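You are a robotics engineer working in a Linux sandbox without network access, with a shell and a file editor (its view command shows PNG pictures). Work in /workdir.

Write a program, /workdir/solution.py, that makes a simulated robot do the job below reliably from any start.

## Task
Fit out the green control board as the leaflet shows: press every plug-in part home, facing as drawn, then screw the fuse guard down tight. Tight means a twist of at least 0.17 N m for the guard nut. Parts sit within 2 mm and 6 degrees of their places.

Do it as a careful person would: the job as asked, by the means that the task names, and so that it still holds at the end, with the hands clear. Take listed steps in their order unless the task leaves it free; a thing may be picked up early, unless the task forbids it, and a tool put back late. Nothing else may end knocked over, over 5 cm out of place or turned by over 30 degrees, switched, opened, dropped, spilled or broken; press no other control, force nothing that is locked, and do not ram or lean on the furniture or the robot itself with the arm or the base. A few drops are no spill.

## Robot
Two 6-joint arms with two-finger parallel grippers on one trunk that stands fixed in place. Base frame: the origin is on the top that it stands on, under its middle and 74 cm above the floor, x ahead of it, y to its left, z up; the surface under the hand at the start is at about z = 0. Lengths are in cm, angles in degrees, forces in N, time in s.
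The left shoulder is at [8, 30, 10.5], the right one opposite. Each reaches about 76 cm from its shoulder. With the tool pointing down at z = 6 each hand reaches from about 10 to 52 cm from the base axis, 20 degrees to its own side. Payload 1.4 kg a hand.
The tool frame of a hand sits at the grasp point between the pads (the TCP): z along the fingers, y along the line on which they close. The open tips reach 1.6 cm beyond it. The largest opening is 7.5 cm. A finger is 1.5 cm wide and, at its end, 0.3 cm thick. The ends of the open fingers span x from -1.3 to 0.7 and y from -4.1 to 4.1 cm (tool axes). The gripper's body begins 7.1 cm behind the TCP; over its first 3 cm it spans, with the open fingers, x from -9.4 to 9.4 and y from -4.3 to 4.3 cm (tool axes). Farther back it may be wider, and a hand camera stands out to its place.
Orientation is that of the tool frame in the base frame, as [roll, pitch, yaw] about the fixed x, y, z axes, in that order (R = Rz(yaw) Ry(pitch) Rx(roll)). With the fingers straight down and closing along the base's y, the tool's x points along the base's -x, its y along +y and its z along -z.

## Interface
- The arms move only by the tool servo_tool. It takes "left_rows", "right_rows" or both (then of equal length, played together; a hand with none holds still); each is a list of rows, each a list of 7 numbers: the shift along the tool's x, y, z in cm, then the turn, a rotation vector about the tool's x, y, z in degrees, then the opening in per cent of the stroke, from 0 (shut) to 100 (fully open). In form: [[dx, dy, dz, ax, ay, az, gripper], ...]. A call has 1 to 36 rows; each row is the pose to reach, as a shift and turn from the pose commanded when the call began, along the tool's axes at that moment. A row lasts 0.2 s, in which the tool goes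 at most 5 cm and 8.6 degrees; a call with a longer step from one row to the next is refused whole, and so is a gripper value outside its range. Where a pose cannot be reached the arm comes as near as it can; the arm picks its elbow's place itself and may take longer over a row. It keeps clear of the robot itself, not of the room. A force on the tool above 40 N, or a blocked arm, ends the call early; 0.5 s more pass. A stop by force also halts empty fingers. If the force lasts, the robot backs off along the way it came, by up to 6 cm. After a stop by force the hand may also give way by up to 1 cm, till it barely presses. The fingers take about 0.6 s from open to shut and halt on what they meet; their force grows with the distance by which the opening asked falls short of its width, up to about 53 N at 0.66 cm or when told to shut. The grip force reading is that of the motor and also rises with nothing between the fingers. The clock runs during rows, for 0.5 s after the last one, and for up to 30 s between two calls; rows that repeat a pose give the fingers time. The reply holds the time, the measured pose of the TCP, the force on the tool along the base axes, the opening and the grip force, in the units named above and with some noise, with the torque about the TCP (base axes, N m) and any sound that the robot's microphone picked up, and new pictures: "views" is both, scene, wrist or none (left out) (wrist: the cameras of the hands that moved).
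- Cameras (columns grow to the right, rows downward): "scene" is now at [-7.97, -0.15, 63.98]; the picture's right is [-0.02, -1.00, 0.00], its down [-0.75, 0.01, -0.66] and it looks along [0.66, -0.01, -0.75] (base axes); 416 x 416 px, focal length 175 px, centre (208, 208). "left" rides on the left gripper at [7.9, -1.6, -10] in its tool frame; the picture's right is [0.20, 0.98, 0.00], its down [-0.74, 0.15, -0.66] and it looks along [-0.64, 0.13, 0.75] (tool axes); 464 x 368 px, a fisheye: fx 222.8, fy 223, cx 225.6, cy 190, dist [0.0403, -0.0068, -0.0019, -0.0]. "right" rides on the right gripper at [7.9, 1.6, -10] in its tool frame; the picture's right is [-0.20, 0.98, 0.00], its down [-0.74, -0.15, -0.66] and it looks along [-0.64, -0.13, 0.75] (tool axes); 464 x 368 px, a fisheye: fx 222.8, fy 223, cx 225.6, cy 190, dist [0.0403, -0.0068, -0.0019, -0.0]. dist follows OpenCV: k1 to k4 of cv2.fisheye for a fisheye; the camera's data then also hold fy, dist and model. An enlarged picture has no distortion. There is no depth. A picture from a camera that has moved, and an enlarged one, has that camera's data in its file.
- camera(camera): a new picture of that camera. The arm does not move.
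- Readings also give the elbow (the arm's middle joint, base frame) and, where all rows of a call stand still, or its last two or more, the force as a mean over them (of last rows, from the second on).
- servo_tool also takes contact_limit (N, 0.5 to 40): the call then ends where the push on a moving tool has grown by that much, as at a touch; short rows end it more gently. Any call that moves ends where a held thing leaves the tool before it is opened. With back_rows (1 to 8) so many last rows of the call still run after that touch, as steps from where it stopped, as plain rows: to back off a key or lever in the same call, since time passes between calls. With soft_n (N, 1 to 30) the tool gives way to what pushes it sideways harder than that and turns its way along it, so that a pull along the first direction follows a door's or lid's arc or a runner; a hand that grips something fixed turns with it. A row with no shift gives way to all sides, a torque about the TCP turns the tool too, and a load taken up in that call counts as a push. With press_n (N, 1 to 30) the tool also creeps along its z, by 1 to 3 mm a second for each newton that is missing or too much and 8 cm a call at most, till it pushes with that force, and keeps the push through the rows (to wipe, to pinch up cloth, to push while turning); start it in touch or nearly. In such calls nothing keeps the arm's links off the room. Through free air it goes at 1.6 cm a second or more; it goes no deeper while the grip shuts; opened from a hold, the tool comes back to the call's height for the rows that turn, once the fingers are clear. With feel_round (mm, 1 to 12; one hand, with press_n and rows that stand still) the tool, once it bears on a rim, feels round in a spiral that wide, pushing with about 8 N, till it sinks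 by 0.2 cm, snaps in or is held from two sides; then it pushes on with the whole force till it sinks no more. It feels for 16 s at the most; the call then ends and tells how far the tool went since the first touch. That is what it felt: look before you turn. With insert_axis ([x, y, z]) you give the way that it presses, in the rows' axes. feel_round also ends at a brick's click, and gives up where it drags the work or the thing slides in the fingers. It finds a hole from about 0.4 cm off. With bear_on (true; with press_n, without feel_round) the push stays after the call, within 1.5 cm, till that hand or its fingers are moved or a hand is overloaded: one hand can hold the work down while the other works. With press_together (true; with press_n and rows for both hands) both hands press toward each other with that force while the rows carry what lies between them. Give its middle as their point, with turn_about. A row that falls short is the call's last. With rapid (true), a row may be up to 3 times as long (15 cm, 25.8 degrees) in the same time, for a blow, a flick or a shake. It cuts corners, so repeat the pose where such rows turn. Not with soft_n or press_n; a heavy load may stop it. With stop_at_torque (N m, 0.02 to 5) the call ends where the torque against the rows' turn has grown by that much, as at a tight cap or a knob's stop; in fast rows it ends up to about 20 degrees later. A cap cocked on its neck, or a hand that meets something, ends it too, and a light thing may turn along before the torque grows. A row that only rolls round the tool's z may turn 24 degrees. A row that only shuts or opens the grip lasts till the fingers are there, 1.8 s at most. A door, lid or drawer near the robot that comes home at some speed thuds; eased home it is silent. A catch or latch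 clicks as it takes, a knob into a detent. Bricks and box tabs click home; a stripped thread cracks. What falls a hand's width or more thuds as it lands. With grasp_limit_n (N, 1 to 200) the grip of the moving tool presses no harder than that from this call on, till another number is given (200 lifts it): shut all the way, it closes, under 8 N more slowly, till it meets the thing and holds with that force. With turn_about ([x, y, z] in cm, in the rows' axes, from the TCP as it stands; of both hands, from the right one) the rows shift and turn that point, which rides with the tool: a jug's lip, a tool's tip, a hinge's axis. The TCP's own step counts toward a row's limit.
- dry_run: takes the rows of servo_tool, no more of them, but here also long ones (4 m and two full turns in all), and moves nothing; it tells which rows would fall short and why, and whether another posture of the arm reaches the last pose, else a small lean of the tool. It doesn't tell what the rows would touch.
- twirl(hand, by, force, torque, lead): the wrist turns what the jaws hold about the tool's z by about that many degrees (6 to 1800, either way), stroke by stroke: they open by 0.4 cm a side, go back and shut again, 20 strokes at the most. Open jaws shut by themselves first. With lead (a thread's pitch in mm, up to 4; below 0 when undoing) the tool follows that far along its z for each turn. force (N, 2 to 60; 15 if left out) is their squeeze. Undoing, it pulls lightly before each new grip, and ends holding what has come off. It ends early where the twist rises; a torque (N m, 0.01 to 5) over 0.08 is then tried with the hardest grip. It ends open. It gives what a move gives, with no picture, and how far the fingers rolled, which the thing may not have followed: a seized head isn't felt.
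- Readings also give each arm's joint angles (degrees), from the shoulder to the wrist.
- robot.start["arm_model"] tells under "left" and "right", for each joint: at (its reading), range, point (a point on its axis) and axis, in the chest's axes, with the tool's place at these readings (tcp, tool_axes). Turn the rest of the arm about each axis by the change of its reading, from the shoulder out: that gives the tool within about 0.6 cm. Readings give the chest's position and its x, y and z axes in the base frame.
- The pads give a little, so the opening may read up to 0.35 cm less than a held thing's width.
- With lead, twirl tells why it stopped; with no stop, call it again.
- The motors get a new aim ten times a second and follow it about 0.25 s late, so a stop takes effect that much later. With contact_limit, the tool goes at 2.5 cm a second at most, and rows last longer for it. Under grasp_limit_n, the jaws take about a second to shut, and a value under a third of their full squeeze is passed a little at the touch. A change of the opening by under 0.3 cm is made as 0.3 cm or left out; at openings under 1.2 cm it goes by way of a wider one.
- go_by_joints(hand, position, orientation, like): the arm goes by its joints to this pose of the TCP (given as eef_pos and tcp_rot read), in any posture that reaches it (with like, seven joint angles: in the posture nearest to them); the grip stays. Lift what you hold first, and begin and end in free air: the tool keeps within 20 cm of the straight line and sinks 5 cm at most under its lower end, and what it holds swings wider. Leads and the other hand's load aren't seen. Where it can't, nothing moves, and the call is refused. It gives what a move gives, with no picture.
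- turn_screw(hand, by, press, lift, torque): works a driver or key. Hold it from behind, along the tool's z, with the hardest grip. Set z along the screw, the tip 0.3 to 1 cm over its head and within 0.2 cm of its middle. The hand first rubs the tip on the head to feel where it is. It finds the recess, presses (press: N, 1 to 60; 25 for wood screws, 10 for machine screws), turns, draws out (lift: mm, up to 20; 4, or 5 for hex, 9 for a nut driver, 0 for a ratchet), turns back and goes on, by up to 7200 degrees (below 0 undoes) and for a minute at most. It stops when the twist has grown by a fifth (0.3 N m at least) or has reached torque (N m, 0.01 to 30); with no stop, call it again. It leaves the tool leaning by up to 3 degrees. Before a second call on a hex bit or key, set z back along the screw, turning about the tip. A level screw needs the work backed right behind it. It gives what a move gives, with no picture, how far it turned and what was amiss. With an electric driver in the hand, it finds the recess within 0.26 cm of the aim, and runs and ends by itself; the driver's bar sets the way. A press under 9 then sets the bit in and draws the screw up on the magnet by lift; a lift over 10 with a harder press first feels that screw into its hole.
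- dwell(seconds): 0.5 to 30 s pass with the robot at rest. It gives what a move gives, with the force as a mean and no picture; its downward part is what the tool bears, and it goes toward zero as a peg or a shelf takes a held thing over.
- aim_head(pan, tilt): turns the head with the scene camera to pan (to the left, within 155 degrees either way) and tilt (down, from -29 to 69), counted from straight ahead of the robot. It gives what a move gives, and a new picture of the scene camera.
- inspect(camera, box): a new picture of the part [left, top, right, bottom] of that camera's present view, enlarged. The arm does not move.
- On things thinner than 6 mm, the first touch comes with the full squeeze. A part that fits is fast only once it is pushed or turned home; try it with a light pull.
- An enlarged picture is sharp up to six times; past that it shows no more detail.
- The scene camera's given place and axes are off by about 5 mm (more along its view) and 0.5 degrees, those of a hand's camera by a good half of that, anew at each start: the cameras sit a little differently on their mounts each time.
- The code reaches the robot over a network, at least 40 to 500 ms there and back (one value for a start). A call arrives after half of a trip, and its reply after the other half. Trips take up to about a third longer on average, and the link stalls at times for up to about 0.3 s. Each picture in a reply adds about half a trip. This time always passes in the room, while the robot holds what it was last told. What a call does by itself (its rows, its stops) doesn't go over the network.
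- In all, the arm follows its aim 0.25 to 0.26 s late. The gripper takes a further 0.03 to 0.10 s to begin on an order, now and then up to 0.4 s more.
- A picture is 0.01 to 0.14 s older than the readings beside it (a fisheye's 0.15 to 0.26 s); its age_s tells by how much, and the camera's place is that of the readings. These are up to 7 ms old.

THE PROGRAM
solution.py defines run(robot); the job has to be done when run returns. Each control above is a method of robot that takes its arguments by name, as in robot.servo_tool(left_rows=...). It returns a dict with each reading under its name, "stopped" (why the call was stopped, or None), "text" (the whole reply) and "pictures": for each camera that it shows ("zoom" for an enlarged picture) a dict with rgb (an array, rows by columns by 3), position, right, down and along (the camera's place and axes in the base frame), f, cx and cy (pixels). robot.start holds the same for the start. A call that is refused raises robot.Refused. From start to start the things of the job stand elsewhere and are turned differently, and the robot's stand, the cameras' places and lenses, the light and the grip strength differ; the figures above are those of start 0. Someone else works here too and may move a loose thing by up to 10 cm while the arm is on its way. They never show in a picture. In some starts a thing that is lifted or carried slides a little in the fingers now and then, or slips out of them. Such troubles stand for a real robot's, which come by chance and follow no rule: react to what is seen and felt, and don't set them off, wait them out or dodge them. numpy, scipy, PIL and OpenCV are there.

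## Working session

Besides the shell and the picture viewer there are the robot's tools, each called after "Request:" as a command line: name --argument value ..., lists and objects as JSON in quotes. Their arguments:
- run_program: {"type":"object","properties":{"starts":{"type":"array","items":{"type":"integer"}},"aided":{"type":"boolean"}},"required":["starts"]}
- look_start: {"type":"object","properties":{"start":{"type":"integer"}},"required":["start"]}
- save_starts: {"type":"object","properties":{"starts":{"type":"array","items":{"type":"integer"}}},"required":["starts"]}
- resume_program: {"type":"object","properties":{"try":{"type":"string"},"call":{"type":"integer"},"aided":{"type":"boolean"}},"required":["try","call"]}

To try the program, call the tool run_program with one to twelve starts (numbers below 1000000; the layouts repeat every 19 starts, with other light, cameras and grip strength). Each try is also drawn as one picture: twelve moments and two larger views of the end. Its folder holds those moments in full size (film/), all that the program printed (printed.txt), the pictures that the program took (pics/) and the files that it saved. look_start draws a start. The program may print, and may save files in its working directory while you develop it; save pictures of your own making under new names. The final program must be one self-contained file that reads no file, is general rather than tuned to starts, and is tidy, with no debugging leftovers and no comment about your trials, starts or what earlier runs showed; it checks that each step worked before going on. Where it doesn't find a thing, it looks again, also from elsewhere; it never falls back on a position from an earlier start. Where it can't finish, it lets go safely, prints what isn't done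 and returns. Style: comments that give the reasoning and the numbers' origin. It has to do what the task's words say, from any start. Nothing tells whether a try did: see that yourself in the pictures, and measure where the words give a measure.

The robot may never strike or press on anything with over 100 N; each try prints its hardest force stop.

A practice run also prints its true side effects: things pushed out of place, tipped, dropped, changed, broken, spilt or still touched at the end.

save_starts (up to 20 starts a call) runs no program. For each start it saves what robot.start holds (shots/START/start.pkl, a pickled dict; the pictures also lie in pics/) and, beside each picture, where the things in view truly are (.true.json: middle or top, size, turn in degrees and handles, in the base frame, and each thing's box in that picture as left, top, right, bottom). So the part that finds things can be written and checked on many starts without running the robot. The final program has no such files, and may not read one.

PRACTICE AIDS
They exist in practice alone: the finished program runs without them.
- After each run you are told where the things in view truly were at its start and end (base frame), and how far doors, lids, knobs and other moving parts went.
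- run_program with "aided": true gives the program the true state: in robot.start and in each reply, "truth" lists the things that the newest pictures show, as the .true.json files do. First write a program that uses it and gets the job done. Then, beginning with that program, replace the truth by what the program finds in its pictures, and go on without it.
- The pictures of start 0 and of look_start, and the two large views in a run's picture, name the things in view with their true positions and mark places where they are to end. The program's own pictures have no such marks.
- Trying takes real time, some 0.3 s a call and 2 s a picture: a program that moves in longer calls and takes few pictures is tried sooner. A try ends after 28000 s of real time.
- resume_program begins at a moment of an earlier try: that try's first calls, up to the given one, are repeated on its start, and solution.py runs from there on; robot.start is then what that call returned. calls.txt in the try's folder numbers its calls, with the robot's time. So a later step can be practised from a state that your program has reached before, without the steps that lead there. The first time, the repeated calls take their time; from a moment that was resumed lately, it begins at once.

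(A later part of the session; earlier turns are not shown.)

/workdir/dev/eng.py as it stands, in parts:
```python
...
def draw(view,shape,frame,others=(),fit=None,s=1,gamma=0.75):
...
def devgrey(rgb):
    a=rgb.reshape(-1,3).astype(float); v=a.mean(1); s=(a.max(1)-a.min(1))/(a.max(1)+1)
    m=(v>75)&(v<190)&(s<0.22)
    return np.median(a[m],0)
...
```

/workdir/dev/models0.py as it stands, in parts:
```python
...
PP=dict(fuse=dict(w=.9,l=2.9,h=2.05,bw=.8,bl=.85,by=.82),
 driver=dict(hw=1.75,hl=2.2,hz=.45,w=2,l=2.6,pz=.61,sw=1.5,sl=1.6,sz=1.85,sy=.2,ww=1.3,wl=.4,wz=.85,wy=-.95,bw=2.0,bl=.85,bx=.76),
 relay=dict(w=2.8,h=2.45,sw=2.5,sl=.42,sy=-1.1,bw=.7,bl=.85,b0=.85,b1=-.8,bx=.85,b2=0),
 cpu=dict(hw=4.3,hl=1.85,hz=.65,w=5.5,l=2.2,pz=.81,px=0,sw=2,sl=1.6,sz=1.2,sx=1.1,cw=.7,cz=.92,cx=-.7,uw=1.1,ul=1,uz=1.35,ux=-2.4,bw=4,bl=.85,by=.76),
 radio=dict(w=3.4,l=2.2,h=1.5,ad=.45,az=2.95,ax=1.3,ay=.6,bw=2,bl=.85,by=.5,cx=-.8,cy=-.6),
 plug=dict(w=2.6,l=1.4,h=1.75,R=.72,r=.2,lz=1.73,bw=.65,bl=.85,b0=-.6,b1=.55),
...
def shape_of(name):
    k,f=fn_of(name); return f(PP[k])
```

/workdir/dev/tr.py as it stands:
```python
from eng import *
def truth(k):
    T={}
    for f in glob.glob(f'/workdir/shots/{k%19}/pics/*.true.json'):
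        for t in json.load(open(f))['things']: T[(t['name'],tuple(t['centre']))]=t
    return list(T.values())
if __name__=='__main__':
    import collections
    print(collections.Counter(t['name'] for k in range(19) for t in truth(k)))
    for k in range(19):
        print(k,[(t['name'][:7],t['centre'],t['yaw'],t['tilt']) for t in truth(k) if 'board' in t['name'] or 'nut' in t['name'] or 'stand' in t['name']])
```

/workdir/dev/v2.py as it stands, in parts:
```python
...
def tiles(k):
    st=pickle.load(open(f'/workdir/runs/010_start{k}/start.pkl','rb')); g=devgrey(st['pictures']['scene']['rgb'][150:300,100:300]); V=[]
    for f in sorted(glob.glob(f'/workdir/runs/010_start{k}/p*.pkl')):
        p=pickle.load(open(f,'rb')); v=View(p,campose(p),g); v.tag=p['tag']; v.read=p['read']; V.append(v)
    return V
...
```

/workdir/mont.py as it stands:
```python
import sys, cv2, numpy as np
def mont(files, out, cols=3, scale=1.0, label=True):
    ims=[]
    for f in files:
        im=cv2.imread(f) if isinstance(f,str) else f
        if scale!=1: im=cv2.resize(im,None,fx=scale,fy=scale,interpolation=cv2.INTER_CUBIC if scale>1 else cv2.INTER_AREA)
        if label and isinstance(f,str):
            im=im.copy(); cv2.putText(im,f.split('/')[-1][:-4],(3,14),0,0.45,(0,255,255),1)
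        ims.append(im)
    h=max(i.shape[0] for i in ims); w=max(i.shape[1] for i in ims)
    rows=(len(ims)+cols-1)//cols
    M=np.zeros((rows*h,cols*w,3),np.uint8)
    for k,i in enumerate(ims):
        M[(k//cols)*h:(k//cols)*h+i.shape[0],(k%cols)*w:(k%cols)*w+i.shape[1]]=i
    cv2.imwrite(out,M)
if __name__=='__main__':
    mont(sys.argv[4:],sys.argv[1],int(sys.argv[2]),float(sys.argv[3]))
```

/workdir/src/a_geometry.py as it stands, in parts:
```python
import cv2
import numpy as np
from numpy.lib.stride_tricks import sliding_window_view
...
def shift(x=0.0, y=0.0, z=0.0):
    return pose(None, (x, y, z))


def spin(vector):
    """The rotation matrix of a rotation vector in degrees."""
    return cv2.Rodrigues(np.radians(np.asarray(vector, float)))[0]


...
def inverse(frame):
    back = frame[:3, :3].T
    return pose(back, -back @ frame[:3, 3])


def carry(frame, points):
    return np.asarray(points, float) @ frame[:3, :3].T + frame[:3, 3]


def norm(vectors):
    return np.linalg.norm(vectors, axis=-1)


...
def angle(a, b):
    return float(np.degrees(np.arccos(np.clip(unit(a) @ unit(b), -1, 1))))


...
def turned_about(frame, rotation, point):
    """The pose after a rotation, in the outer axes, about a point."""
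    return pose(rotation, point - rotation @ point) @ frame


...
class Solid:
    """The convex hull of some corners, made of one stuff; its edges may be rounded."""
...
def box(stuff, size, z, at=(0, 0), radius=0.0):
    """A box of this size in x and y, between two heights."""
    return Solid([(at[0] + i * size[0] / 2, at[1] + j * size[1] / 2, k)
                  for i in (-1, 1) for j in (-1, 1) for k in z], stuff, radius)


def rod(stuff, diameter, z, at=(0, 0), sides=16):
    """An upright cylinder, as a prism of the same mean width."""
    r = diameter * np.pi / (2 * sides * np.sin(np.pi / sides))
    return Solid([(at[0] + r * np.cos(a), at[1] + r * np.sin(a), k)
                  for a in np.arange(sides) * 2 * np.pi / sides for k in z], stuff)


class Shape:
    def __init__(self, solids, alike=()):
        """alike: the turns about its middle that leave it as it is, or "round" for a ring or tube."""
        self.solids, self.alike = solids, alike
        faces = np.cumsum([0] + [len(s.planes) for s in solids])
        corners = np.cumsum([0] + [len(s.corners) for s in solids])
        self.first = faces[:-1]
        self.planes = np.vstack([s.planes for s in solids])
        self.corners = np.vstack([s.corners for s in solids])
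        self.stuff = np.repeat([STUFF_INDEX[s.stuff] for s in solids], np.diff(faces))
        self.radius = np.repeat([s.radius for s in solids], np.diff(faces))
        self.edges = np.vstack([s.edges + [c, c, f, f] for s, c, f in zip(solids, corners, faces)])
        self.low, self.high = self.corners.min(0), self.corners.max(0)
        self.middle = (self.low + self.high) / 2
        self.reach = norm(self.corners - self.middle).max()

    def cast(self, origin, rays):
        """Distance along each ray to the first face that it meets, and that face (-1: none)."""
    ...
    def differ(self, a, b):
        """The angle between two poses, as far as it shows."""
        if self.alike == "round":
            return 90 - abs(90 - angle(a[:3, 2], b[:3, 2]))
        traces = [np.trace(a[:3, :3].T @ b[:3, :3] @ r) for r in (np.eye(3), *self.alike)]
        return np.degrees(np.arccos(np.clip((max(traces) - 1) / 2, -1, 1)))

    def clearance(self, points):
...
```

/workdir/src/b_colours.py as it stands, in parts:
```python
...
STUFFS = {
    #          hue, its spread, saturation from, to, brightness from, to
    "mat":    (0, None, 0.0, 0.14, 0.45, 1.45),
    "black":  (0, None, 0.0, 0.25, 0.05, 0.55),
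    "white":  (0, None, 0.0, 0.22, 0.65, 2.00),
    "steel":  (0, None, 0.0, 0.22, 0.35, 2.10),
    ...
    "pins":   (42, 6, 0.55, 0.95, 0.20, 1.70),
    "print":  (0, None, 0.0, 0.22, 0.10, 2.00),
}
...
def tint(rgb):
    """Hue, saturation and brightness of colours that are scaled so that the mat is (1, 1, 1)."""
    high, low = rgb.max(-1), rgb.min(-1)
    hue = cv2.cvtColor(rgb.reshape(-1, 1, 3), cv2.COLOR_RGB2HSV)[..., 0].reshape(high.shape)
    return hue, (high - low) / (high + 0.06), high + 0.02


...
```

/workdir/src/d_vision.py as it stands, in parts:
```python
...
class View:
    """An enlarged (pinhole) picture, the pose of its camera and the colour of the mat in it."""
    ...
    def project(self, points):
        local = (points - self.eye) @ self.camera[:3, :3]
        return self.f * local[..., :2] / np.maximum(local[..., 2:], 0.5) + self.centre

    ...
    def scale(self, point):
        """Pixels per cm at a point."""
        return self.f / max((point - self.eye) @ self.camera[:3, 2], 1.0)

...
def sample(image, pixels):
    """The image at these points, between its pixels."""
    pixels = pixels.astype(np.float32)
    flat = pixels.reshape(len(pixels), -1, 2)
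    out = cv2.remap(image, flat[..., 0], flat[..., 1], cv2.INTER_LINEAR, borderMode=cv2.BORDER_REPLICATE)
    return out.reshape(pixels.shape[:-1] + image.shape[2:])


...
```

```bash
cd /workdir; cat dev/showlog.py; python - <<'E'
import ast
for k in(38,57):
  for l in open(f'/workdir/runs/008_start{k}/log.txt'):
    if '{' not in l: continue
    t,d=l.split(' ',1)
    try: d=ast.literal_eval(d)
    except Exception as e: print(l[:200]); continue
    print(k,t,d['clock'],d['right_eef_pos'],d['right_tcp_rot'],d.get('right_mean force',d['right_wrist_force']),d['right_moment'],d['right_joint angles'],(d['stopped'] or '')[:30])
E
head -30 runs/008_start38/calls.txt | cut -c1-260
```

```text
import sys,ast,re
for f in sys.argv[1:]:
    print('==',f)
    for l in open(f):
        m=re.match(r'(\S+) (\{.*\})$',l.strip())
        if not m: print(l.strip()[:250]); continue
        d=eval(m.group(2).replace('array',''))
        std={'clock','stopped'}
        out=[m.group(1),d['clock']]
        for h in (['left','right'] if 'start0' in f or 'start19' in f else ['right']):
            out+=[d[h+'_eef_pos'],d.get(h+'_mean force',d[h+'_wrist_force']),d[h+'_gripper_width']]
        ex={k:v for k,v in d.items() if not k.startswith(('left_','right_')) and k!='clock' and v is not None}
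        print(*out,str(ex)[:260] if ex else '')
38 A 3.9 [30.61, -46.4, 7.37] [180.0, 2.1, 145.5] [-0.5, 0.2, -0.4] [0.02, -0.03, -0.03] [-33.8, 13.8, 0.0, 100.5, 63.6, 90.0, 0.7] 
38 shut 5.9 [30.54, -46.39, 7.37] [179.9, 2.0, 145.6] [0.33, -0.29, 0.32] [-0.01, -0.03, -0.02] [-33.8, 13.8, 0.0, 100.5, 63.7, 90.0, 0.6] 
38 touch3 9.6 [29.96, -46.07, 1.7] [180.0, 0.5, 145.6] [0.1, 0.9, 1.3] [-0.04, -0.01, -0.03] [-33.9, 17.3, 0.0, 109.7, 52.5, 90.0, 0.5] stopped in row 8 (right hand):
38 still 11.1 [29.96, -46.07, 1.71] [180.0, 0.5, 145.6] [-1.01, 0.53, 0.64] [0.01, 0.01, 0.0] [-33.9, 17.3, 0.0, 109.7, 52.5, 90.0, 0.5] 
38 up3 12.6 [29.74, -45.87, 3.72] [180.0, -1.3, 145.6] [0.0, -0.16, -1.1] [-0.01, -0.02, -0.04] [-33.9, 16.8, 0.0, 105.8, 58.7, 90.0, 0.5] 
38 sync 13.6 [30.12, -46.09, 5.79] [-180.0, -0.7, 145.6] [-0.4, -0.4, -1.1] [-0.06, -0.05, 0.01] [-33.8, 15.8, 0.0, 102.0, 62.9, 90.0, 0.6] 
38 touch8 17.5 [29.95, -46.08, 1.66] [180.0, 0.4, 145.6] [0.5, 0.7, 4.8] [-0.01, 0.02, -0.01] [-33.9, 17.4, 0.0, 109.6, 52.6, 90.0, 0.5] stopped in row 8 (right hand):
38 still 19.1 [29.95, -46.04, 1.67] [180.0, 0.4, 145.7] [-0.58, -0.13, 1.48] [0.01, -0.02, 0.0] [-33.8, 17.4, 0.0, 109.6, 52.6, 90.0, 0.5] 
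38 up3 20.6 [29.84, -45.96, 3.51] [-180.0, -1.3, 145.6] [0.21, -0.38, -1.26] [-0.05, -0.06, -0.06] [-33.9, 17.2, 0.0, 105.7, 58.3, 90.0, 0.5] 
38 sync 21.6 [30.21, -46.12, 5.86] [-180.0, -0.4, 145.7] [0.5, 0.0, -0.8] [-0.04, -0.02, 0.02] [-33.8, 15.7, 0.0, 101.9, 62.8, 90.0, 0.6] 
38 press 25.3 [30.03, -46.09, 1.66] [180.0, 0.6, 145.7] [0.58, -0.34, 0.48] [0.06, 0.03, -0.01] [-33.9, 17.4, 0.0, 109.6, 52.4, 90.0, 0.4] 
38 still 26.8 [30.03, -46.1, 1.65] [180.0, 0.6, 145.7] [0.43, -0.58, 4.65] [0.01, 0.02, -0.02] [-33.9, 17.4, 0.0, 109.6, 52.3, 90.0, 0.4] 
38 press 29.6 [29.98, -46.07, 1.49] [180.0, 0.5, 145.7] [0.89, -0.64, 19.4] [0.09, 0.13, -0.04] [-33.9, 17.5, 0.0, 109.9, 52.1, 90.0, 0.4] 
38 still 31.1 [29.98, -46.07, 1.49] [180.0, 0.5, 145.7] [0.6, -1.49, 25.52] [0.12, 0.13, 0.01] [-33.9, 17.5, 0.0, 109.9, 52.1, 90.0, 0.4] 
38 feel 48.0 [29.96, -46.23, 1.64] [179.7, 0.8, 145.9] [0.91, -0.05, 9.73] [0.01, 0.04, 0.04] [-34.3, 17.2, 0.0, 109.8, 52.1, 89.7, -0.2] 
38 up3 49.5 [29.89, -46.14, 2.89] [179.7, -0.4, 146.0] [-0.55, 0.22, -1.03] [-0.01, -0.03, 0.0] [-34.2, 17.1, 0.0, 107.1, 56.2, 89.7, -0.2] 
38 sync 50.5 [30.29, -46.2, 5.86] [179.7, -0.1, 146.3] [-0.1, -0.8, -0.1] [0.02, -0.07, -0.02] [-33.9, 15.7, 0.0, 101.9, 62.5, 89.7, -0.1] 
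38 sync0.1 51.4 [29.92, -45.94, 5.98] [179.7, -1.1, 146.3] [1.1, -1.0, -1.6] [0.02, -0.05, -0.03] [-33.8, 15.7, 0.0, 101.9, 63.6, 89.7, -0.1] 
38 sync0.2 52.3 [29.92, -45.94, 6.0] [179.7, -1.1, 146.3] [0.9, -0.8, -1.5] [0.0, -0.02, 0.01] [-33.8, 15.6, 0.0, 101.9, 63.6, 89.7, -0.1] 
38 sync0.5 53.2 [30.02, -45.98, 6.27] [179.7, -0.4, 146.3] [1.0, -1.1, 0.5] [0.01, -0.03, 0.03] [-33.8, 15.0, 0.0, 101.9, 63.5, 89.7, -0.1] 
38 sync1 54.2 [29.73, -45.83, 6.54] [179.7, 0.0, 146.3] [1.6, -2.0, 0.3] [0.01, -0.03, -0.04] [-33.8, 13.8, 0.0, 102.7, 63.5, 89.7, -0.1] 
38 sync2 55.1 [28.8, -45.19, 6.66] [179.7, -0.2, 146.3] [1.1, -0.6, 0.1] [-0.01, -0.08, -0.02] [-33.8, 11.6, 0.0, 105.2, 63.4, 89.7, -0.1] 
38 push4.0 56.5 [29.88, -45.95, 3.76] [179.7, 0.2, 146.3] [-0.08, -0.68, 0.83] [0.03, 0.04, -0.01] [-33.9, 15.7, 0.0, 106.8, 57.3, 89.7, -0.2] 
38 push4.7 57.8 [30.08, -46.1, 3.25] [179.7, 0.8, 146.3] [-0.06, 0.31, 1.02] [0.01, 0.04, 0.02] [-33.9, 16.0, 0.0, 107.5, 55.6, 89.7, -0.2] 
38 push5.4 59.1 [30.05, -46.06, 2.48] [179.7, 0.7, 146.3] [-0.07, 0.12, 0.79] [0.03, 0.05, -0.02] [-33.9, 16.6, 0.0, 108.6, 54.1, 89.7, -0.2] 
38 push6.1 60.4 [30.12, -46.12, 1.79] [179.7, 0.8, 146.3] [-0.38, -0.2, 1.02] [0.01, 0.0, 0.02] [-33.9, 17.3, 0.0, 109.4, 52.5, 89.7, -0.2] 
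38 push6.8 61.8 [30.13, -46.14, 1.62] [179.7, 0.9, 146.3] [0.13, -0.12, 6.05] [0.09, 0.03, 0.01] [-33.9, 17.4, 0.0, 109.7, 52.0, 89.7, -0.2] 
38 push7.5 63.1 [30.13, -46.15, 1.59] [179.7, 0.9, 146.3] [0.58, -0.89, 11.09] [0.11, 0.07, -0.04] [-34.0, 17.4, 0.0, 109.7, 52.0, 89.7, -0.3] 
38 push8.2 64.4 [30.09, -46.15, 1.58] [179.7, 0.9, 146.3] [1.21, -0.8, 17.47] [0.1, 0.11, -0.01] [-34.0, 17.4, 0.0, 109.8, 51.9, 89.7, -0.3] 
38 push8.9 65.7 [30.1, -46.14, 1.54] [179.7, 0.9, 146.3] [0.58, -0.9, 21.55] [0.13, 0.12, -0.04] [-33.9, 17.5, 0.0, 109.8, 51.9, 89.7, -0.3] 
38 push9.6 67.1 [30.03, -46.09, 1.44] [179.7, 0.7, 146.3] [0.48, -0.56, 26.54] [0.09, 0.15, 0.0] [-33.9, 17.5, 0.0, 110.1, 51.8, 89.7, -0.3] 
57 A 4.0 [48.38, -42.03, 5.97] [179.6, 1.2, 163.4] [-3.1, 1.1, -1.4] [0.0, -0.07, 0.0] [-16.0, 52.6, 0.0, 43.1, 83.1, 89.6, 0.6] 
57 shut 5.8 [48.14, -41.97, 6.2] [179.6, 0.7, 163.4] [-3.24, 1.09, -1.05] [-0.03, -0.01, -0.02] [-16.1, 52.6, 0.0, 42.6, 84.1, 89.6, 0.6] 
57 touch3 9.0 [47.83, -41.9, 1.7] [179.6, -0.6, 163.4] [-1.6, 1.7, 2.2] [0.02, -0.07, -0.02] [-16.1, 52.4, 0.0, 53.5, 74.6, 89.6, 0.5] stopped in row 6 (right hand):
57 still 10.4 [47.86, -41.91, 1.7] [179.7, -0.5, 163.4] [0.01, -0.25, 0.8] [0.01, 0.03, -0.02] [-16.0, 52.4, 0.0, 53.6, 74.6, 89.7, 0.5] 
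57 up3 11.8 [48.18, -41.97, 4.34] [179.6, 0.3, 163.4] [-2.03, 0.38, -0.76] [0.01, -0.04, 0.0] [-16.0, 52.5, 0.0, 47.2, 80.0, 89.7, 0.5] 
57 sync 12.7 [48.38, -42.04, 5.84] [179.6, 1.1, 163.4] [-2.7, 1.2, -1.5] [-0.01, -0.05, -0.03] [-16.0, 52.6, 0.0, 43.4, 82.9, 89.7, 0.5] 
57 touch8 15.8 [47.65, -41.86, 1.73] [179.6, -0.8, 163.4] [-2.4, 1.3, 0.1] [0.01, -0.03, -0.01] [-16.1, 52.0, 0.0, 54.2, 74.6, 89.6, 0.5] stopped in row 6 (right hand):
57 still 17.2 [47.7, -41.85, 1.72] [179.7, -0.6, 163.4] [-1.19, 0.4, -0.12] [-0.02, 0.04, 0.01] [-16.1, 52.0, 0.0, 54.2, 74.4, 89.7, 0.5] 
57 up3 18.7 [48.07, -41.99, 4.46] [179.7, 0.4, 163.4] [-2.01, 0.76, -0.42] [0.0, -0.02, 0.0] [-16.1, 52.1, 0.0, 47.6, 79.9, 89.7, 0.5] 
57 sync 19.7 [48.49, -42.09, 6.44] [179.6, 1.9, 163.4] [-3.5, 0.7, -0.5] [-0.02, 0.01, -0.03] [-16.1, 52.2, 0.0, 42.6, 83.3, 89.7, 0.5] 
57 press 23.4 [47.88, -41.94, 1.6] [179.7, 0.0, 163.5] [1.19, -0.11, 2.22] [0.06, 0.03, -0.05] [-16.1, 51.8, 0.0, 54.7, 73.5, 89.7, 0.5] 
57 still 24.8 [47.88, -41.94, 1.6] [179.7, 0.0, 163.5] [3.44, -0.95, 9.38] [0.02, 0.06, -0.04] [-16.1, 51.8, 0.0, 54.7, 73.5, 89.7, 0.5] 
57 press 27.4 [47.84, -41.95, 1.4] [179.7, 1.6, 163.5] [2.49, -0.58, 17.0] [0.1, 0.2, -0.02] [-16.1, 49.6, 0.0, 58.8, 70.0, 89.7, 0.4] 
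57 still 28.9 [47.84, -41.95, 1.4] [179.7, 1.6, 163.5] [1.44, -0.61, 21.38] [0.08, 0.14, -0.03] [-16.1, 49.6, 0.0, 58.9, 70.0, 89.7, 0.4] 
57 feel 45.8 [47.78, -42.13, 1.56] [179.6, 1.4, 163.9] [0.17, 0.4, 9.75] [0.03, 0.05, 0.0] [-16.3, 49.7, 0.0, 58.3, 70.6, 89.6, -0.2] 
57 up3 47.2 [48.01, -42.21, 2.55] [179.6, 1.1, 163.9] [-3.31, 1.31, -0.34] [-0.03, -0.04, 0.0] [-16.3, 50.8, 0.0, 54.2, 74.0, 89.6, -0.2] 
57 sync 48.1 [48.75, -42.16, 6.74] [179.6, 3.1, 164.1] [-3.8, 0.6, -1.4] [0.04, -0.01, 0.01] [-16.0, 51.4, 0.0, 43.2, 82.3, 89.6, -0.1] 
57 sync0.1 49.0 [48.17, -42.03, 6.72] [179.6, 1.6, 164.1] [-3.3, 0.8, 0.0] [0.01, -0.05, 0.04] [-16.0, 51.6, 0.0, 43.2, 83.7, 89.6, -0.1] 
57 sync0.2 49.8 [48.2, -42.01, 6.72] [179.6, 1.7, 164.1] [-0.3, -1.1, 1.5] [0.01, 0.0, 0.04] [-16.0, 51.5, 0.0, 43.2, 83.6, 89.6, -0.1] 
57 sync0.5 50.7 [47.69, -41.88, 6.17] [179.6, 0.2, 164.1] [2.3, 0.5, -0.4] [0.02, 0.03, 0.0] [-16.0, 51.4, 0.0, 44.9, 83.5, 89.6, -0.1] 
57 sync1 51.6 [46.66, -41.58, 4.93] [179.6, -2.6, 164.1] [3.9, -1.3, 0.2] [0.02, 0.05, 0.01] [-16.0, 51.3, 0.0, 48.6, 82.7, 89.6, -0.1] 
57 sync2 52.5 [45.63, -41.29, 4.92] [179.6, -2.9, 164.1] [3.6, -2.1, 0.2] [0.03, 0.03, 0.01] [-16.1, 47.9, 0.0, 54.8, 80.2, 89.6, -0.1] 
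57 push4.0 53.7 [47.28, -41.84, 2.4] [179.6, -1.1, 164.0] [-2.87, 0.69, -0.57] [0.03, 0.04, 0.01] [-16.1, 51.3, 0.0, 53.9, 75.9, 89.6, -0.2] 
57 push4.7 55.1 [47.93, -41.97, 2.27] [179.6, 0.5, 164.1] [-0.26, 0.15, 0.59] [0.01, 0.03, -0.02] [-16.1, 51.3, 0.0, 54.0, 74.3, 89.6, -0.1] 
57 push5.4 56.4 [48.1, -42.01, 1.78] [179.6, 0.9, 164.1] [0.61, -0.59, 0.76] [0.01, 0.04, -0.02] [-16.0, 51.3, 0.0, 55.0, 72.8, 89.6, -0.1] 
57 push6.1 57.6 [48.12, -42.02, 1.62] [179.6, 1.0, 164.1] [2.93, -0.83, 7.65] [0.02, 0.05, -0.04] [-16.1, 51.3, 0.0, 55.4, 72.3, 89.6, -0.2] 
57 push6.8 58.9 [48.11, -42.03, 1.59] [179.6, 1.1, 164.1] [3.59, -0.9, 11.36] [0.03, 0.08, 0.01] [-16.1, 51.1, 0.0, 55.9, 71.9, 89.6, -0.2] 
57 push7.5 60.1 [48.11, -42.04, 1.55] [179.6, 1.4, 164.1] [3.18, -0.73, 13.7] [0.05, 0.09, 0.03] [-16.1, 50.6, 0.0, 56.7, 71.2, 89.6, -0.2] 
57 push8.2 61.3 [48.12, -42.01, 1.52] [179.7, 1.6, 164.1] [2.43, -0.75, 15.17] [0.09, 0.14, 0.03] [-16.0, 50.4, 0.0, 57.2, 70.8, 89.7, -0.2] 
57 push8.9 62.6 [48.1, -42.02, 1.48] [179.7, 1.7, 164.1] [2.38, -0.94, 17.5] [0.05, 0.15, 0.0] [-16.1, 50.2, 0.0, 57.6, 70.5, 89.7, -0.2] 
57 push9.6 63.8 [48.09, -42.03, 1.44] [179.7, 2.0, 164.1] [1.43, -0.87, 19.6] [0.11, 0.17, -0.06] [-16.1, 49.9, 0.0, 58.2, 69.9, 89.7, -0.2] 
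1 1.2 s go_by_joints
2 2.6 s go_by_joints
3 3.9 s go_by_joints
4 5.9 s servo_tool
5 9.6 s servo_tool
6 11.1 s servo_tool
7 12.6 s servo_tool
8 13.6 s go_by_joints
9 17.5 s servo_tool
10 19.1 s servo_tool
11 20.6 s servo_tool
12 21.6 s go_by_joints
13 25.3 s servo_tool
14 26.8 s servo_tool
15 29.6 s servo_tool
16 31.1 s servo_tool
17 48.0 s servo_tool
18 49.5 s servo_tool
19 50.5 s go_by_joints
20 51.4 s go_by_joints
21 52.3 s go_by_joints
22 53.2 s go_by_joints
23 54.2 s go_by_joints
24 55.1 s go_by_joints
25 56.5 s servo_tool
26 57.8 s servo_tool
27 59.1 s servo_tool
28 60.4 s servo_tool
29 61.8 s servo_tool
30 63.1 s servo_tool
```

```bash
cd /workdir
cd dev; python -c "
from models0 import *
for k,v in PP.items(): print(k,{a:round(float(b),2) for a,b in v.items()})
V=pickle.load(open('/workdir/tmp/partviews.pkl','rb')); print(type(V),len(V),V[0].keys() if isinstance(V,list) else V.keys())"; cat t4.py t3.py
```

```text
fuse {'w': 0.9, 'l': 2.9, 'h': 2.12, 'bw': 0.81, 'bl': 0.81, 'by': 0.82}
driver {'hw': 1.82, 'hl': 2.11, 'hz': 0.38, 'w': 2.0, 'l': 2.6, 'pz': 0.55, 'sw': 1.59, 'sl': 1.69, 'sz': 1.83, 'sy': 0.25, 'ww': 1.47, 'wl': 0.48, 'wz': 0.71, 'wy': -0.98, 'bw': 2.0, 'bl': 0.85, 'bx': 0.76}
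relay {'w': 2.8, 'h': 2.51, 'sw': 2.46, 'sl': 0.49, 'sy': -1.0, 'bw': 0.64, 'bl': 0.79, 'b0': 0.8, 'b1': -0.86, 'bx': 0.85, 'b2': -0.0}
cpu {'hw': 4.35, 'hl': 1.85, 'hz': 0.69, 'w': 5.57, 'l': 2.2, 'pz': 0.86, 'px': 0.01, 'sw': 2.0, 'sl': 1.61, 'sz': 1.19, 'sx': 1.2, 'cw': 0.81, 'cz': 0.96, 'cx': -0.69, 'uw': 1.25, 'ul': 1.08, 'uz': 1.42, 'ux': -2.26, 'bw': 4.0, 'bl': 0.85, 'by': 0.76}
radio {'w': 3.4, 'l': 2.2, 'h': 1.5, 'ad': 0.43, 'az': 2.94, 'ax': 1.24, 'ay': 0.68, 'bw': 2.0, 'bl': 0.85, 'by': 0.5, 'cx': -0.8, 'cy': -0.6}
plug {'w': 2.6, 'l': 1.4, 'h': 1.77, 'R': 0.73, 'r': 0.23, 'lz': 1.79, 'bw': 0.64, 'bl': 0.83, 'b0': -0.59, 'b1': 0.6}
nut {'d': 2.3, 'h': 1.5, 'b': 0.69}
standoff {'d': 1.3, 'h': 3.4, 'b': 0.63}
<class 'list'> 69 dict_keys(['views', 'frame', 'others', 'name', 'file', 'support'])
from models0 import *
GAL={}
out=[]; ims=[]
for k in (0,1,12):
  st=pickle.load(open(f'/workdir/shots/{k}/start.pkl','rb'))
  for f in sorted(glob.glob(f'/workdir/runs/006_start{k}/p*.pkl')):
    p=pickle.load(open(f,'rb')); h=p['cam']; name=p['tag']; S=shape_of(name)
    v=View(p,campose(p),devgrey(st['pictures'][h]['rgb']))
    C=inverse(toolpose(st,h))@campose(st['pictures'][h]); oth=[(fingers(PF,7.5),v.camera@inverse(C))]
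    if out and np.abs(out[-1]['views'][0].camera-v.camera).max()<.05: continue
    cands=[np.array(t['centre']) for t in p['read'].get('truth',[]) if t['name']==name]
    ray=v.rays([232,232]); 
    d=min(cands,key=lambda c:angle(c-v.eye,ray)) if cands else v.eye+ray*15
    place=v.eye+ray*norm(d-v.eye)
    if norm(place-v.eye)>22: continue
    t=time.time()
    if name not in GAL: GAL[name]=Gallery(S)
    t1=time.time(); Gs=GAL[name].guesses(v,place,2.0,oth,count=8); t2=time.time()
    sc=v.scale(place)
    Fs=[Fit([v],S,g,oth,reaches=(.3*sc,.18*sc,.1*sc,3),spread=(1.5,1.5,1.5,20,20,20),spacing=.15*sc) for g in Gs]; t3=time.time()
    ms=np.array([merit([v],S,F.frame,oth) for F in Fs]); t4=time.time(); b=ms.argmax(); F=Fs[b]
    print(f[22:],name[:8],'rank',b,'sup %.2f'%F.support,np.round(np.sort(ms)[::-1][:3],1),'t %.2f %.2f %.2f %.2f'%(t1-t,t2-t1,t3-t2,t4-t3)) if len(out)%6==0 else 0
    out.append(dict(views=[v],frame=F.frame,others=oth,name=name,file=f,support=F.support))
    im=draw(v,S,F.frame,oth); cv2.putText(im,'%d %.2f %.1f'%(len(out)-1,F.support,ms[b]),(4,28),0,1,(255,0,0),2); ims.append(im)
pickle.dump(out,open('/workdir/tmp/partviews.pkl','wb'))
print(len(ims))
mont(ims[:35],'/workdir/tmp/a.png',7,.58); mont(ims[35:],'/workdir/tmp/b.png',7,.58)
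from eng import *
L={}
for f in sorted(glob.glob('/workdir/runs/006_start*/p*.pkl')):
    p=pickle.load(open(f,'rb')); L.setdefault(p['tag'],[]).append((f,p))
print({k:len(v) for k,v in L.items()})
def M(tags,out,n=18,cols=6,sc=.66):
    ims=[]
    for t in tags:
        for f,p in L[t]:
            im=np.ascontiguousarray((np.clip(p['rgb'][:,:,::-1]/255,0,1)**.75*255).astype('uint8')); im=cv2.resize(im,(464,464))
            cv2.putText(im,f[23:].replace('.pkl',''),(4,22),0,.8,(0,0,255),2); ims.append(im)
    mont(ims[:n],out,cols,sc)
M(['driver module'],'/workdir/tmp/a.png')
M(['processor module','radio module','arming plug'],'/workdir/tmp/b.png')
L['x']=L['yellow fuse']+L['blue fuse']+L['arming plug']+L['cube relay'][::2]+L['guard nut'][::3]+L['white standoff'][::2]
M(['x'],'/workdir/tmp/a.png',n=24,cols=6)
```

```bash
cd /workdir/dev; cat > v4.py <<'E'
from models0 import *
V=pickle.load(open('/workdir/tmp/partviews.pkl','rb')); ims=[]
for g in V:
    if g['name'] in('guard nut','white standoff'):
        v=g['views'][0]; im=draw(v,None,None); u=v.project(carry(g['frame'],shape_of(g['name']).middle)); r=v.scale(g['frame'][:3,3])*2.1
        ims.append(cv2.resize(cv2.getRectSubPix(im,(int(2*r),int(2*r)),tuple(map(float,u))),(300,300),interpolation=cv2.INTER_CUBIC))
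from v2 import tiles
for k,p in((10,[26.5,.4,.8]),(14,[20.2,-21.5,.8]),(18,[29.4,-19.5,.8]),(7,[39,.5,1.1]),(4,[21,-35.7,.8])):
    v=min(tiles(k)[:10],key=lambda v:norm(v.project(np.array(p))-208)); im=draw(v,None,None); u=v.project(np.array(p)); r=v.scale(np.array(p))*2.6
    ims.append(cv2.resize(cv2.getRectSubPix(im,(int(2*r),int(2*r)),tuple(map(float,u))),(300,300),interpolation=cv2.INTER_CUBIC))
mont(ims,'/workdir/tmp/a.png',6,1)
E
python v4.py
```

```text
(no output)
```

View /workdir/tmp/a.png

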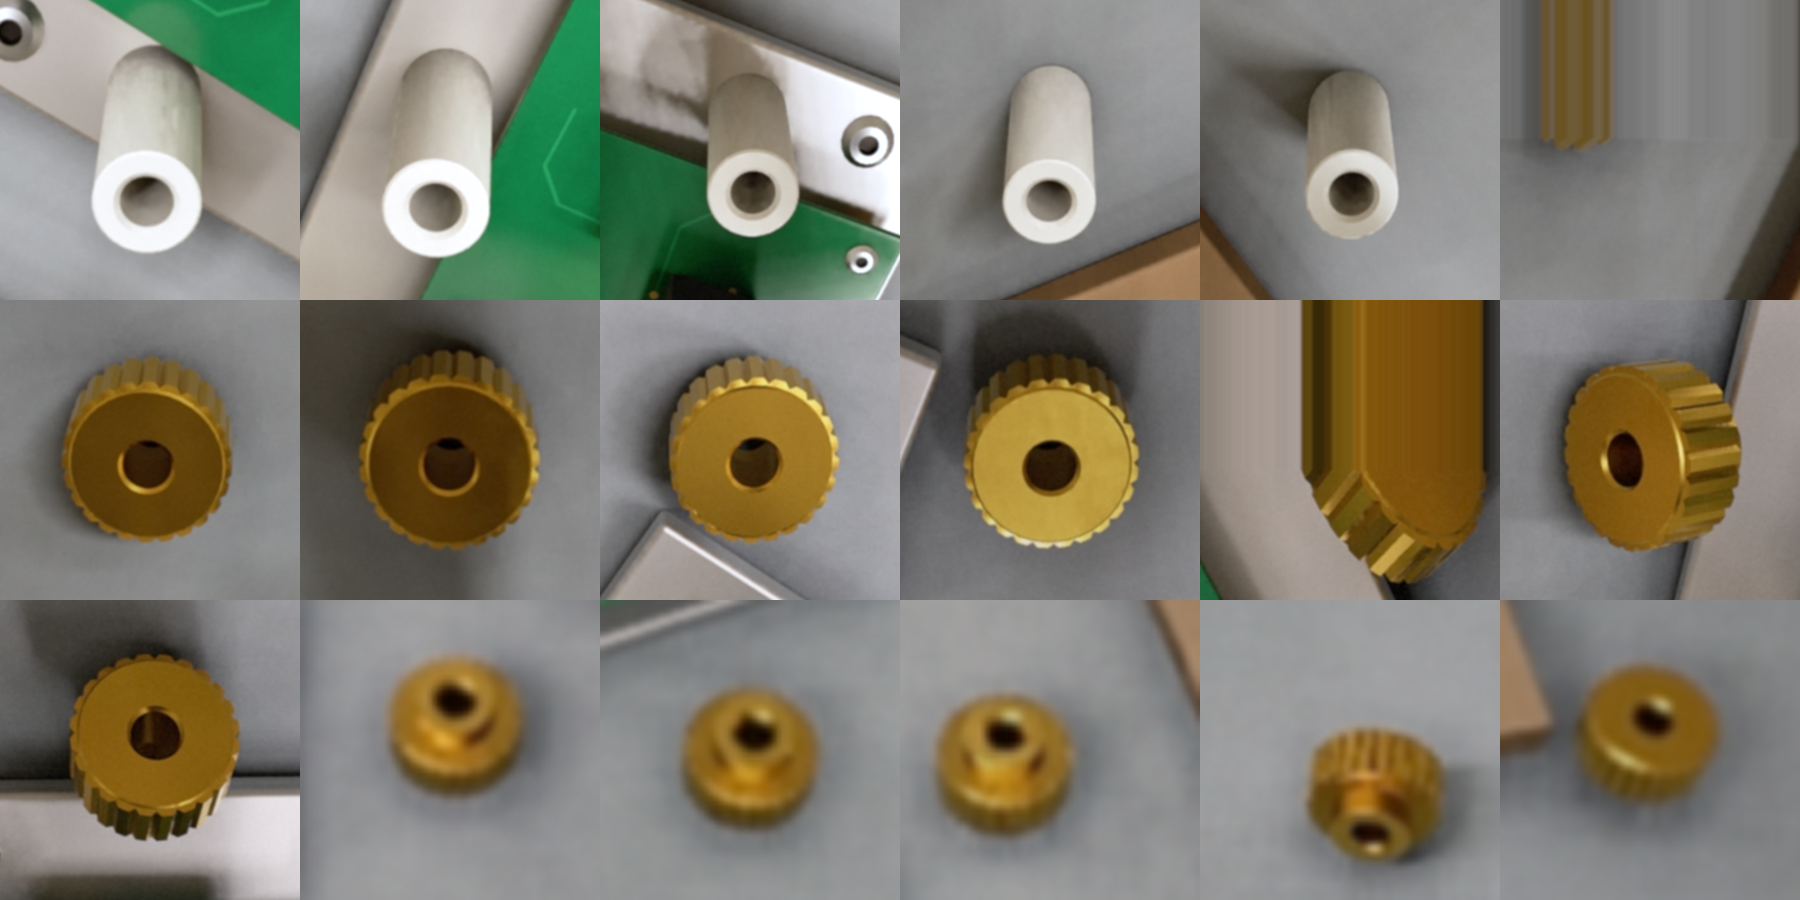

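```bash
cd /workdir
cat > src/c_models.py <<'E'


# ----------------------------------------------------------------------------------------------
# The things of the job, as measured in close pictures. Each part's frame has the board's axes when
# it faces as the leaflet draws it (x to the right, y away, z up) and its origin on its underside.
# ----------------------------------------------------------------------------------------------

PINS = (-0.82, 0)
TURNS = [spin(a * Z) for a in range(15, 360, 15)]


def fuse(colour):
    blades = [box("blade", (0.08, 0.8), PINS, (0, y)) for y in (-0.82, 0.82)]
    return Shape([box(colour, (0.9, 2.9), (0, 2.11), radius=0.12), *blades], [spin(180 * Z)])


def plug():
    def ring(a):
        return [(r * np.cos(a), y, 1.79 + r * np.sin(a))
                for r, y in [0.73, 0] + 0.23 * np.array([(np.cos(b), np.sin(b)) for b in np.arange(6) * np.pi / 3])]
    loop = [Solid(ring(a) + ring(a + np.pi / 4), "red") for a in np.arange(4) * np.pi / 4]
    return Shape([box("red", (2.6, 1.4), (0, 1.77), radius=0.14), *loop,
                  box("blade", (0.08, 0.64), PINS, (-0.6, 0)), box("blade", (0.64, 0.08), PINS, (0.6, 0))])


def guard():
    arc = [0.5 * np.array([np.cos(a), np.sin(a)]) + (9.5, 1.6) for a in np.arange(4) * np.pi / 6]
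    plate = Solid([(i * x, j * y, z) for x, y in arc for i in (-1, 1) for j in (-1, 1) for z in (0, 0.4)], "amber")
    return Shape([plate, *[rod("hole", 0.76, (-0.01, 0.41), (x, 0), 12) for x, _ in STUDS]], [spin(180 * Z)])


STUDS = [(-8.72, 5.0), (8.72, 5.0)]
PCB_TOP, SOCKET_TOP, STUD_TOP = 1.44, 2.4, 6.0
PARTS = {
    **{f"{colour} fuse": fuse(colour) for colour in ("yellow", "green", "orange", "blue")},
    "driver": Shape([box("black", (1.82, 2.11), (0, 0.38)), box("purple", (2.0, 2.6), (0.38, 0.55)),
                     box("purple", (1.6, 1.7), (0.55, 1.83), (0, 0.25)),
                     box("white", (1.47, 0.48), (0.55, 0.71), (0, -0.98), 0.05),
                     *[box("pins", (0.08, 1.9), PINS, (x, 0)) for x in (-0.76, 0.76)]]),
    "relay": Shape([box("black", (2.8, 2.8), (0, 2.5), radius=0.12), box("white", (2.46, 0.5), (2.5, 2.51), (0, -1)),
                    box("print", (2.0, 1.4), (2.5, 2.51), (0, 0.25)), box("brass", (0.64, 0.08), PINS, (0, 0.82)),
                    *[box("brass", (0.08, 0.64), PINS, at) for at in ((0, -0.85), (-0.85, 0), (0.85, 0))]]),
    "arming plug": plug(),
    "radio": Shape([box("white", (3.4, 2.2), (0, 1.5), radius=0.14), rod("black", 0.43, (1.5, 2.94), (1.24, 0.68), 12),
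                    box("pins", (2.0, 0.08), PINS, (0, 0.5)), box("pins", (0.55, 0.08), PINS, (-0.8, -0.6))]),
    "processor": Shape([box("black", (4.35, 1.85), (0, 0.69)), box("blue", (5.57, 2.2), (0.69, 0.86)),
                        box("steel", (2.0, 1.6), (0.86, 1.19), (1.2, 0), 0.04),
                        box("black", (0.8, 0.8), (0.86, 0.96), (-0.7, 0)),
                        box("steel", (1.25, 1.08), (0.86, 1.42), (-2.26, 0), 0.1),
                        *[box("pins", (4.0, 0.08), PINS, (0, y)) for y in (-0.76, 0.76)]]),
    "standoff": Shape([rod("white", 1.3, (0, 3.4)), rod("hole", 0.64, (-0.01, 3.41), sides=12)],
                      TURNS + [r @ spin(180 * X) for r in (np.eye(3), *TURNS)]),
    "guard": guard(),
    "nut": Shape([rod("brass", 2.3, (0.5, 1.5), sides=20), rod("brass", 1.3, (0, 0.5)),
                  rod("hole", 0.66, (-0.01, 1.51), sides=12)], TURNS),
}

# The sockets in the order of the leaflet's steps: part, place on the board, size.
SOCKETS = [("yellow fuse", (-5.4, 5), (1.4, 3.3)), ("green fuse", (-1.8, 5), (1.4, 3.3)),
           ("orange fuse", (1.8, 5), (1.4, 3.3)), ("blue fuse", (5.4, 5), (1.4, 3.3)),
           *[("driver", (x, -0.2), (2.2, 2.6)) for x in (-8.8, -4.6, -0.4)],
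           *[("relay", (x, -0.2), (3.0, 3.0)) for x in (4.0, 8.8)],
           ("arming plug", (7.6, -5.4), (2.8, 1.6)), ("radio", (0.8, -5.4), (3.4, 2.2)),
           ("processor", (-6.6, -5.4), (4.8, 2.2))]
# Then the standoffs stand on the board, the guard on them and the nuts on the guard.
STEPS = ([(name, shift(*at, SOCKET_TOP)) for name, at, _ in SOCKETS]
         + [("standoff", shift(*at, PCB_TOP)) for at in STUDS] + [("guard", shift(0, STUDS[0][1], PCB_TOP + 3.4))]
         + [("nut", shift(*at, PCB_TOP + 3.8)) for at in STUDS])

FIXTURES = {
    "board": Shape([box("plate", (26, 17.2), (0, 0.6), radius=0.1), box("pcb", (22, 16.4), (PCB_TOP - 0.16, PCB_TOP)),
                    *[box("black", size, (PCB_TOP, SOCKET_TOP), at) for _, at, size in SOCKETS],
                    *[box(name.split()[0], (2.62, 2.82), (PCB_TOP, PCB_TOP + 0.01), at) for name, at, _ in SOCKETS[:4]],
                    *[rod("steel", 0.6, (PCB_TOP, STUD_TOP), at, 12) for at in STUDS],
                    *[rod("print", 0.54, (PCB_TOP, 2.14), at, 6)
                      for at in ((-2.2, -4), (-2.2, -6.6), (4.4, -4.6), (4.4, -6.2))]]),
    "rack": Shape([box("wood", (19.6, 22.4), (0, 1.1)),
                   *[box("pink", np.add(size, 0.45), (1.1, 2.1), at) for (_, _, size), at in zip(SOCKETS, [
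                       (-6.7, 8.55), (-2.23, 8.55), (2.23, 8.55), (6.7, 8.55), (-6.08, 2.85), (0, 2.85), (6.08, 2.85),
                       (-6.28, -2.85), (0, -2.85), (6.28, -2.85), (4.55, -8.55), (-4.55, -8.55)])]]),
    "tray": Shape([box("wood", (21, 15), (0, 1.1)), *[box("cream", (1, 6), (1.1, 2.1), (x, 3.7)) for x in (-5.6, 5.6)],
                   *[rod("cream", 0.55, (1.1, 2.3), (x, -3.9), 8) for x in (-7.3, -2.3)]]),
}

# A finger's sections, from pictures by the other hand: z, its back edge in x, and its inner and
# outer face beyond half the opening. Its front edge is straight.
FIN = np.array([(1.58, -0.53, 0.03, 0.30), (0.9, -1.17, 0.03, 0.44), (-0.2, -2.16, 0.05, 0.60),
                (-2.2, -3.97, 0.18, 1.15), (-3.7, -5.37, 0.27, 1.83), (-5.2, -9.3, 0.34, 2.38), (-6.4, -9.6, 0.4, 2.46)])
FIN_FRONT, TIP, STROKE = 0.53, 1.58, 7.5


@lru_cache(None)
def fingers(opening):
    solids = []
    for side in (-1, 1):
        rings = [[(x, side * (opening / 2 + y), z) for x in (FIN_FRONT, back) for y in faces] for z, back, *faces in FIN]
        solids += [Solid(a + b, "finger") for a, b in zip(rings, rings[1:])]
    return Shape(solids)
E
python - <<'E'
import re
s=open('/workdir/src/a_geometry.py').read()
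s=s.replace('import cv2\n','from functools import lru_cache\n\nimport cv2\n',1)
s=s.replace('''        """alike: the turns about its middle that leave it as it is, or "round" for a ring or tube."""
        self.solids, self.alike = solids, alike
''','''        """alike: the turns about its middle that leave it as it is."""
        self.solids = solids
''')
s=s.replace('''        self.reach = norm(self.corners - self.middle).max()
''','''        self.reach = norm(self.corners - self.middle).max()
        self.alike = np.array([turned_about(np.eye(4), r, self.middle) for r in (np.eye(3), *alike)])
''')
s=s.replace('''        if self.alike == "round":
            return 90 - abs(90 - angle(a[:3, 2], b[:3, 2]))
        traces = [np.trace(a[:3, :3].T @ b[:3, :3] @ r) for r in (np.eye(3), *self.alike)]
        return np.degrees(np.arccos(np.clip((max(traces) - 1) / 2, -1, 1)))
''','''        traces = (a[:3, :3] * (b @ self.alike)[:, :3, :3]).sum((1, 2))
        return np.degrees(np.arccos(np.clip((traces.max() - 1) / 2, -1, 1)))
''')
open('/workdir/src/a_geometry.py','w').write(s)
s=open('/workdir/src/b_colours.py').read()
s=s.replace('''    "print": ''','''    "blade":  (0, None, 0.0, 0.22, 0.35, 2.10),
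    "plate":  (0, None, 0.0, 0.22, 0.35, 2.10),
    "finger": (0, None, 0.0, 0.25, 0.10, 0.75),
    "cream":  (40, 8, 0.15, 0.45, 0.60, 1.70),
    "print": ''')
open('/workdir/src/b_colours.py','w').write(s)
E
cat > dev/c1.py <<'E'
from eng import *
NM={'driver module':'driver','cube relay':'relay','processor module':'processor','radio module':'radio','guard nut':'nut','white standoff':'standoff','fuse guard':'guard'}
import collections
C=collections.defaultdict(list)
def gather(v,S,T,oth,tag):
    u=v.project(carry(T,S.corners)); lo=np.clip(u.min(0),4,v.size-5); hi=np.clip(u.max(0),4,v.size-5); n=45
    g=np.stack(np.meshgrid(np.linspace(lo[0],hi[0],n),np.linspace(lo[1],hi[1],n)),-1).reshape(-1,2)
    R=[v.cast(g+d,[(S,T),*oth]) for d in([0,0],[3,0],[-3,0],[0,3],[0,-3])]; ok=np.all([(r[3]==R[0][3])&(r[1]==0) for r in R],0)
    c=sample(v.rgb,g)
    for i,s in enumerate(STUFFS):
        m=ok&(R[0][3]==i)
        if m.sum()>3: C[s,tag].append(c[m])
if __name__=='__main__':
    import models0
    for g in pickle.load(open('/workdir/tmp/partviews.pkl','rb')):
        if g['support']>.65: gather(g['views'][0],PARTS[NM.get(g['name'],g['name'])],g['frame'],[(fingers(7.5),g['others'][0][1])],'part')
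    for o in pickle.load(open('/workdir/tmp/cal.pkl','rb'))[::2]:
        if o['support']>.6:
            p=pickle.load(open(o['file'],'rb')); st=pickle.load(open(f"/workdir/runs/009_start{o['k']}/start.pkl",'rb'))
            v=View(p,o['cam'],devgrey(st['pictures'][o['h']]['rgb'])); F=(fingers(7.5),o['cam']@inverse(o['mount']))
            gather(v,FIXTURES['board'],np.eye(4),[F],'board'); gather(v,*F,[],'own')
    for (s,tag),L in sorted(C.items()):
        w=np.concatenate([np.full(len(a),1/len(a)) for a in L]); h,sa,b=tint(np.concatenate(L)); m=STUFFS[s][0]; h=(h-m+180)%360-180+m
        pc=lambda a:np.percentile(a,[2,10,50,90,98],weights=w,method='inverted_cdf')
        print('%-7s%-6s%3d'%(s,tag,len(L)),pc(h).round(0),pc(sa).round(2),pc(b).round(2))
E
cd dev; python c1.py
```

```text
black  board 114 [-160. -138.    5.   94.  163.] [0.02 0.03 0.07 0.21 0.28] [0.05 0.08 0.27 0.46 0.58]
black  part   34 [-40.  -6.  23.  34.  44.] [0.03 0.05 0.12 0.25 0.33] [0.07 0.11 0.21 0.32 0.43]
blade  part    9 [-141. -128.   31.   44.   51.] [0.02 0.05 0.16 0.29 0.64] [0.33 0.38 0.74 1.41 2.27]
blue   board  45 [214. 217. 219. 220. 222.] [0.7  0.73 0.77 0.81 0.82] [0.34 0.51 0.94 1.3  1.51]
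blue   part    9 [215. 216. 217. 220. 222.] [0.3  0.66 0.78 0.84 0.85] [0.37 0.68 0.98 1.23 1.36]
brass  part    5 [17. 22. 37. 39. 43.] [0.32 0.45 0.73 0.84 0.86] [0.06 0.11 0.66 0.89 1.36]
finger own   114 [-154.   13.   41.  120.  162.] [0.02 0.04 0.13 0.3  0.49] [0.12 0.14 0.25 0.56 1.28]
green  board  53 [121. 126. 132. 135. 136.] [0.59 0.63 0.68 0.72 0.75] [0.33 0.46 0.71 0.96 1.14]
hole   part    5 [27. 31. 35. 38. 39.] [0.14 0.16 0.27 0.42 0.45] [0.13 0.21 0.5  0.95 1.1 ]
orange board  48 [15. 18. 22. 25. 26.] [0.76 0.8  0.86 0.89 0.9 ] [0.49 0.72 1.14 1.46 1.66]
orange part    3 [20. 22. 28. 30. 31.] [0.66 0.84 0.91 0.93 0.94] [0.72 1.3  1.73 1.91 1.93]
pcb    board 114 [ 97. 128. 141. 147. 151.] [0.06 0.31 0.63 0.8  0.85] [0.24 0.41 0.66 0.95 1.41]
pins   part   26 [-90.  21.  34.  40.  54.] [0.02 0.07 0.5  0.76 0.82] [0.06 0.1  0.39 1.07 1.41]
plate  board 111 [-140.  -76.   26.   37.   60.] [0.01 0.02 0.09 0.19 0.25] [0.39 0.66 1.11 1.66 1.99]
print  board  60 [-169. -145.  -13.   36.  162.] [0.01 0.04 0.14 0.56 0.7 ] [0.05 0.1  0.76 1.38 1.67]
print  part    4 [-114.   21.   31.   40.   88.] [0.   0.01 0.22 0.27 0.29] [0.14 0.16 0.2  1.21 1.36]
purple part   16 [261. 268. 274. 283. 381.] [0.28 0.51 0.64 0.7  0.76] [0.12 0.27 0.63 0.99 1.12]
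red    part    3 [1. 2. 3. 4. 5.] [0.6  0.71 0.8  0.85 0.88] [0.44 0.66 1.28 1.48 1.52]
steel  board  92 [-137.   20.  125.  150.  166.] [0.02 0.05 0.47 0.77 0.81] [0.24 0.31 0.51 1.2  1.71]
steel  part    7 [-151. -143.   21.   34.   45.] [0.01 0.03 0.09 0.2  0.72] [0.4  0.49 0.74 1.1  1.41]
white  part   19 [-141.   21.   34.   48.   68.] [0.01 0.02 0.08 0.22 0.28] [0.6  0.76 1.31 1.66 1.99]
yellow board  50 [41. 44. 47. 50. 52.] [0.74 0.77 0.83 0.87 0.89] [0.45 0.68 1.14 1.41 1.74]
yellow part    2 [44. 51. 51. 52. 52.] [0.72 0.84 0.89 0.9  0.9 ] [1.01 1.68 1.71 1.74 1.77]
```

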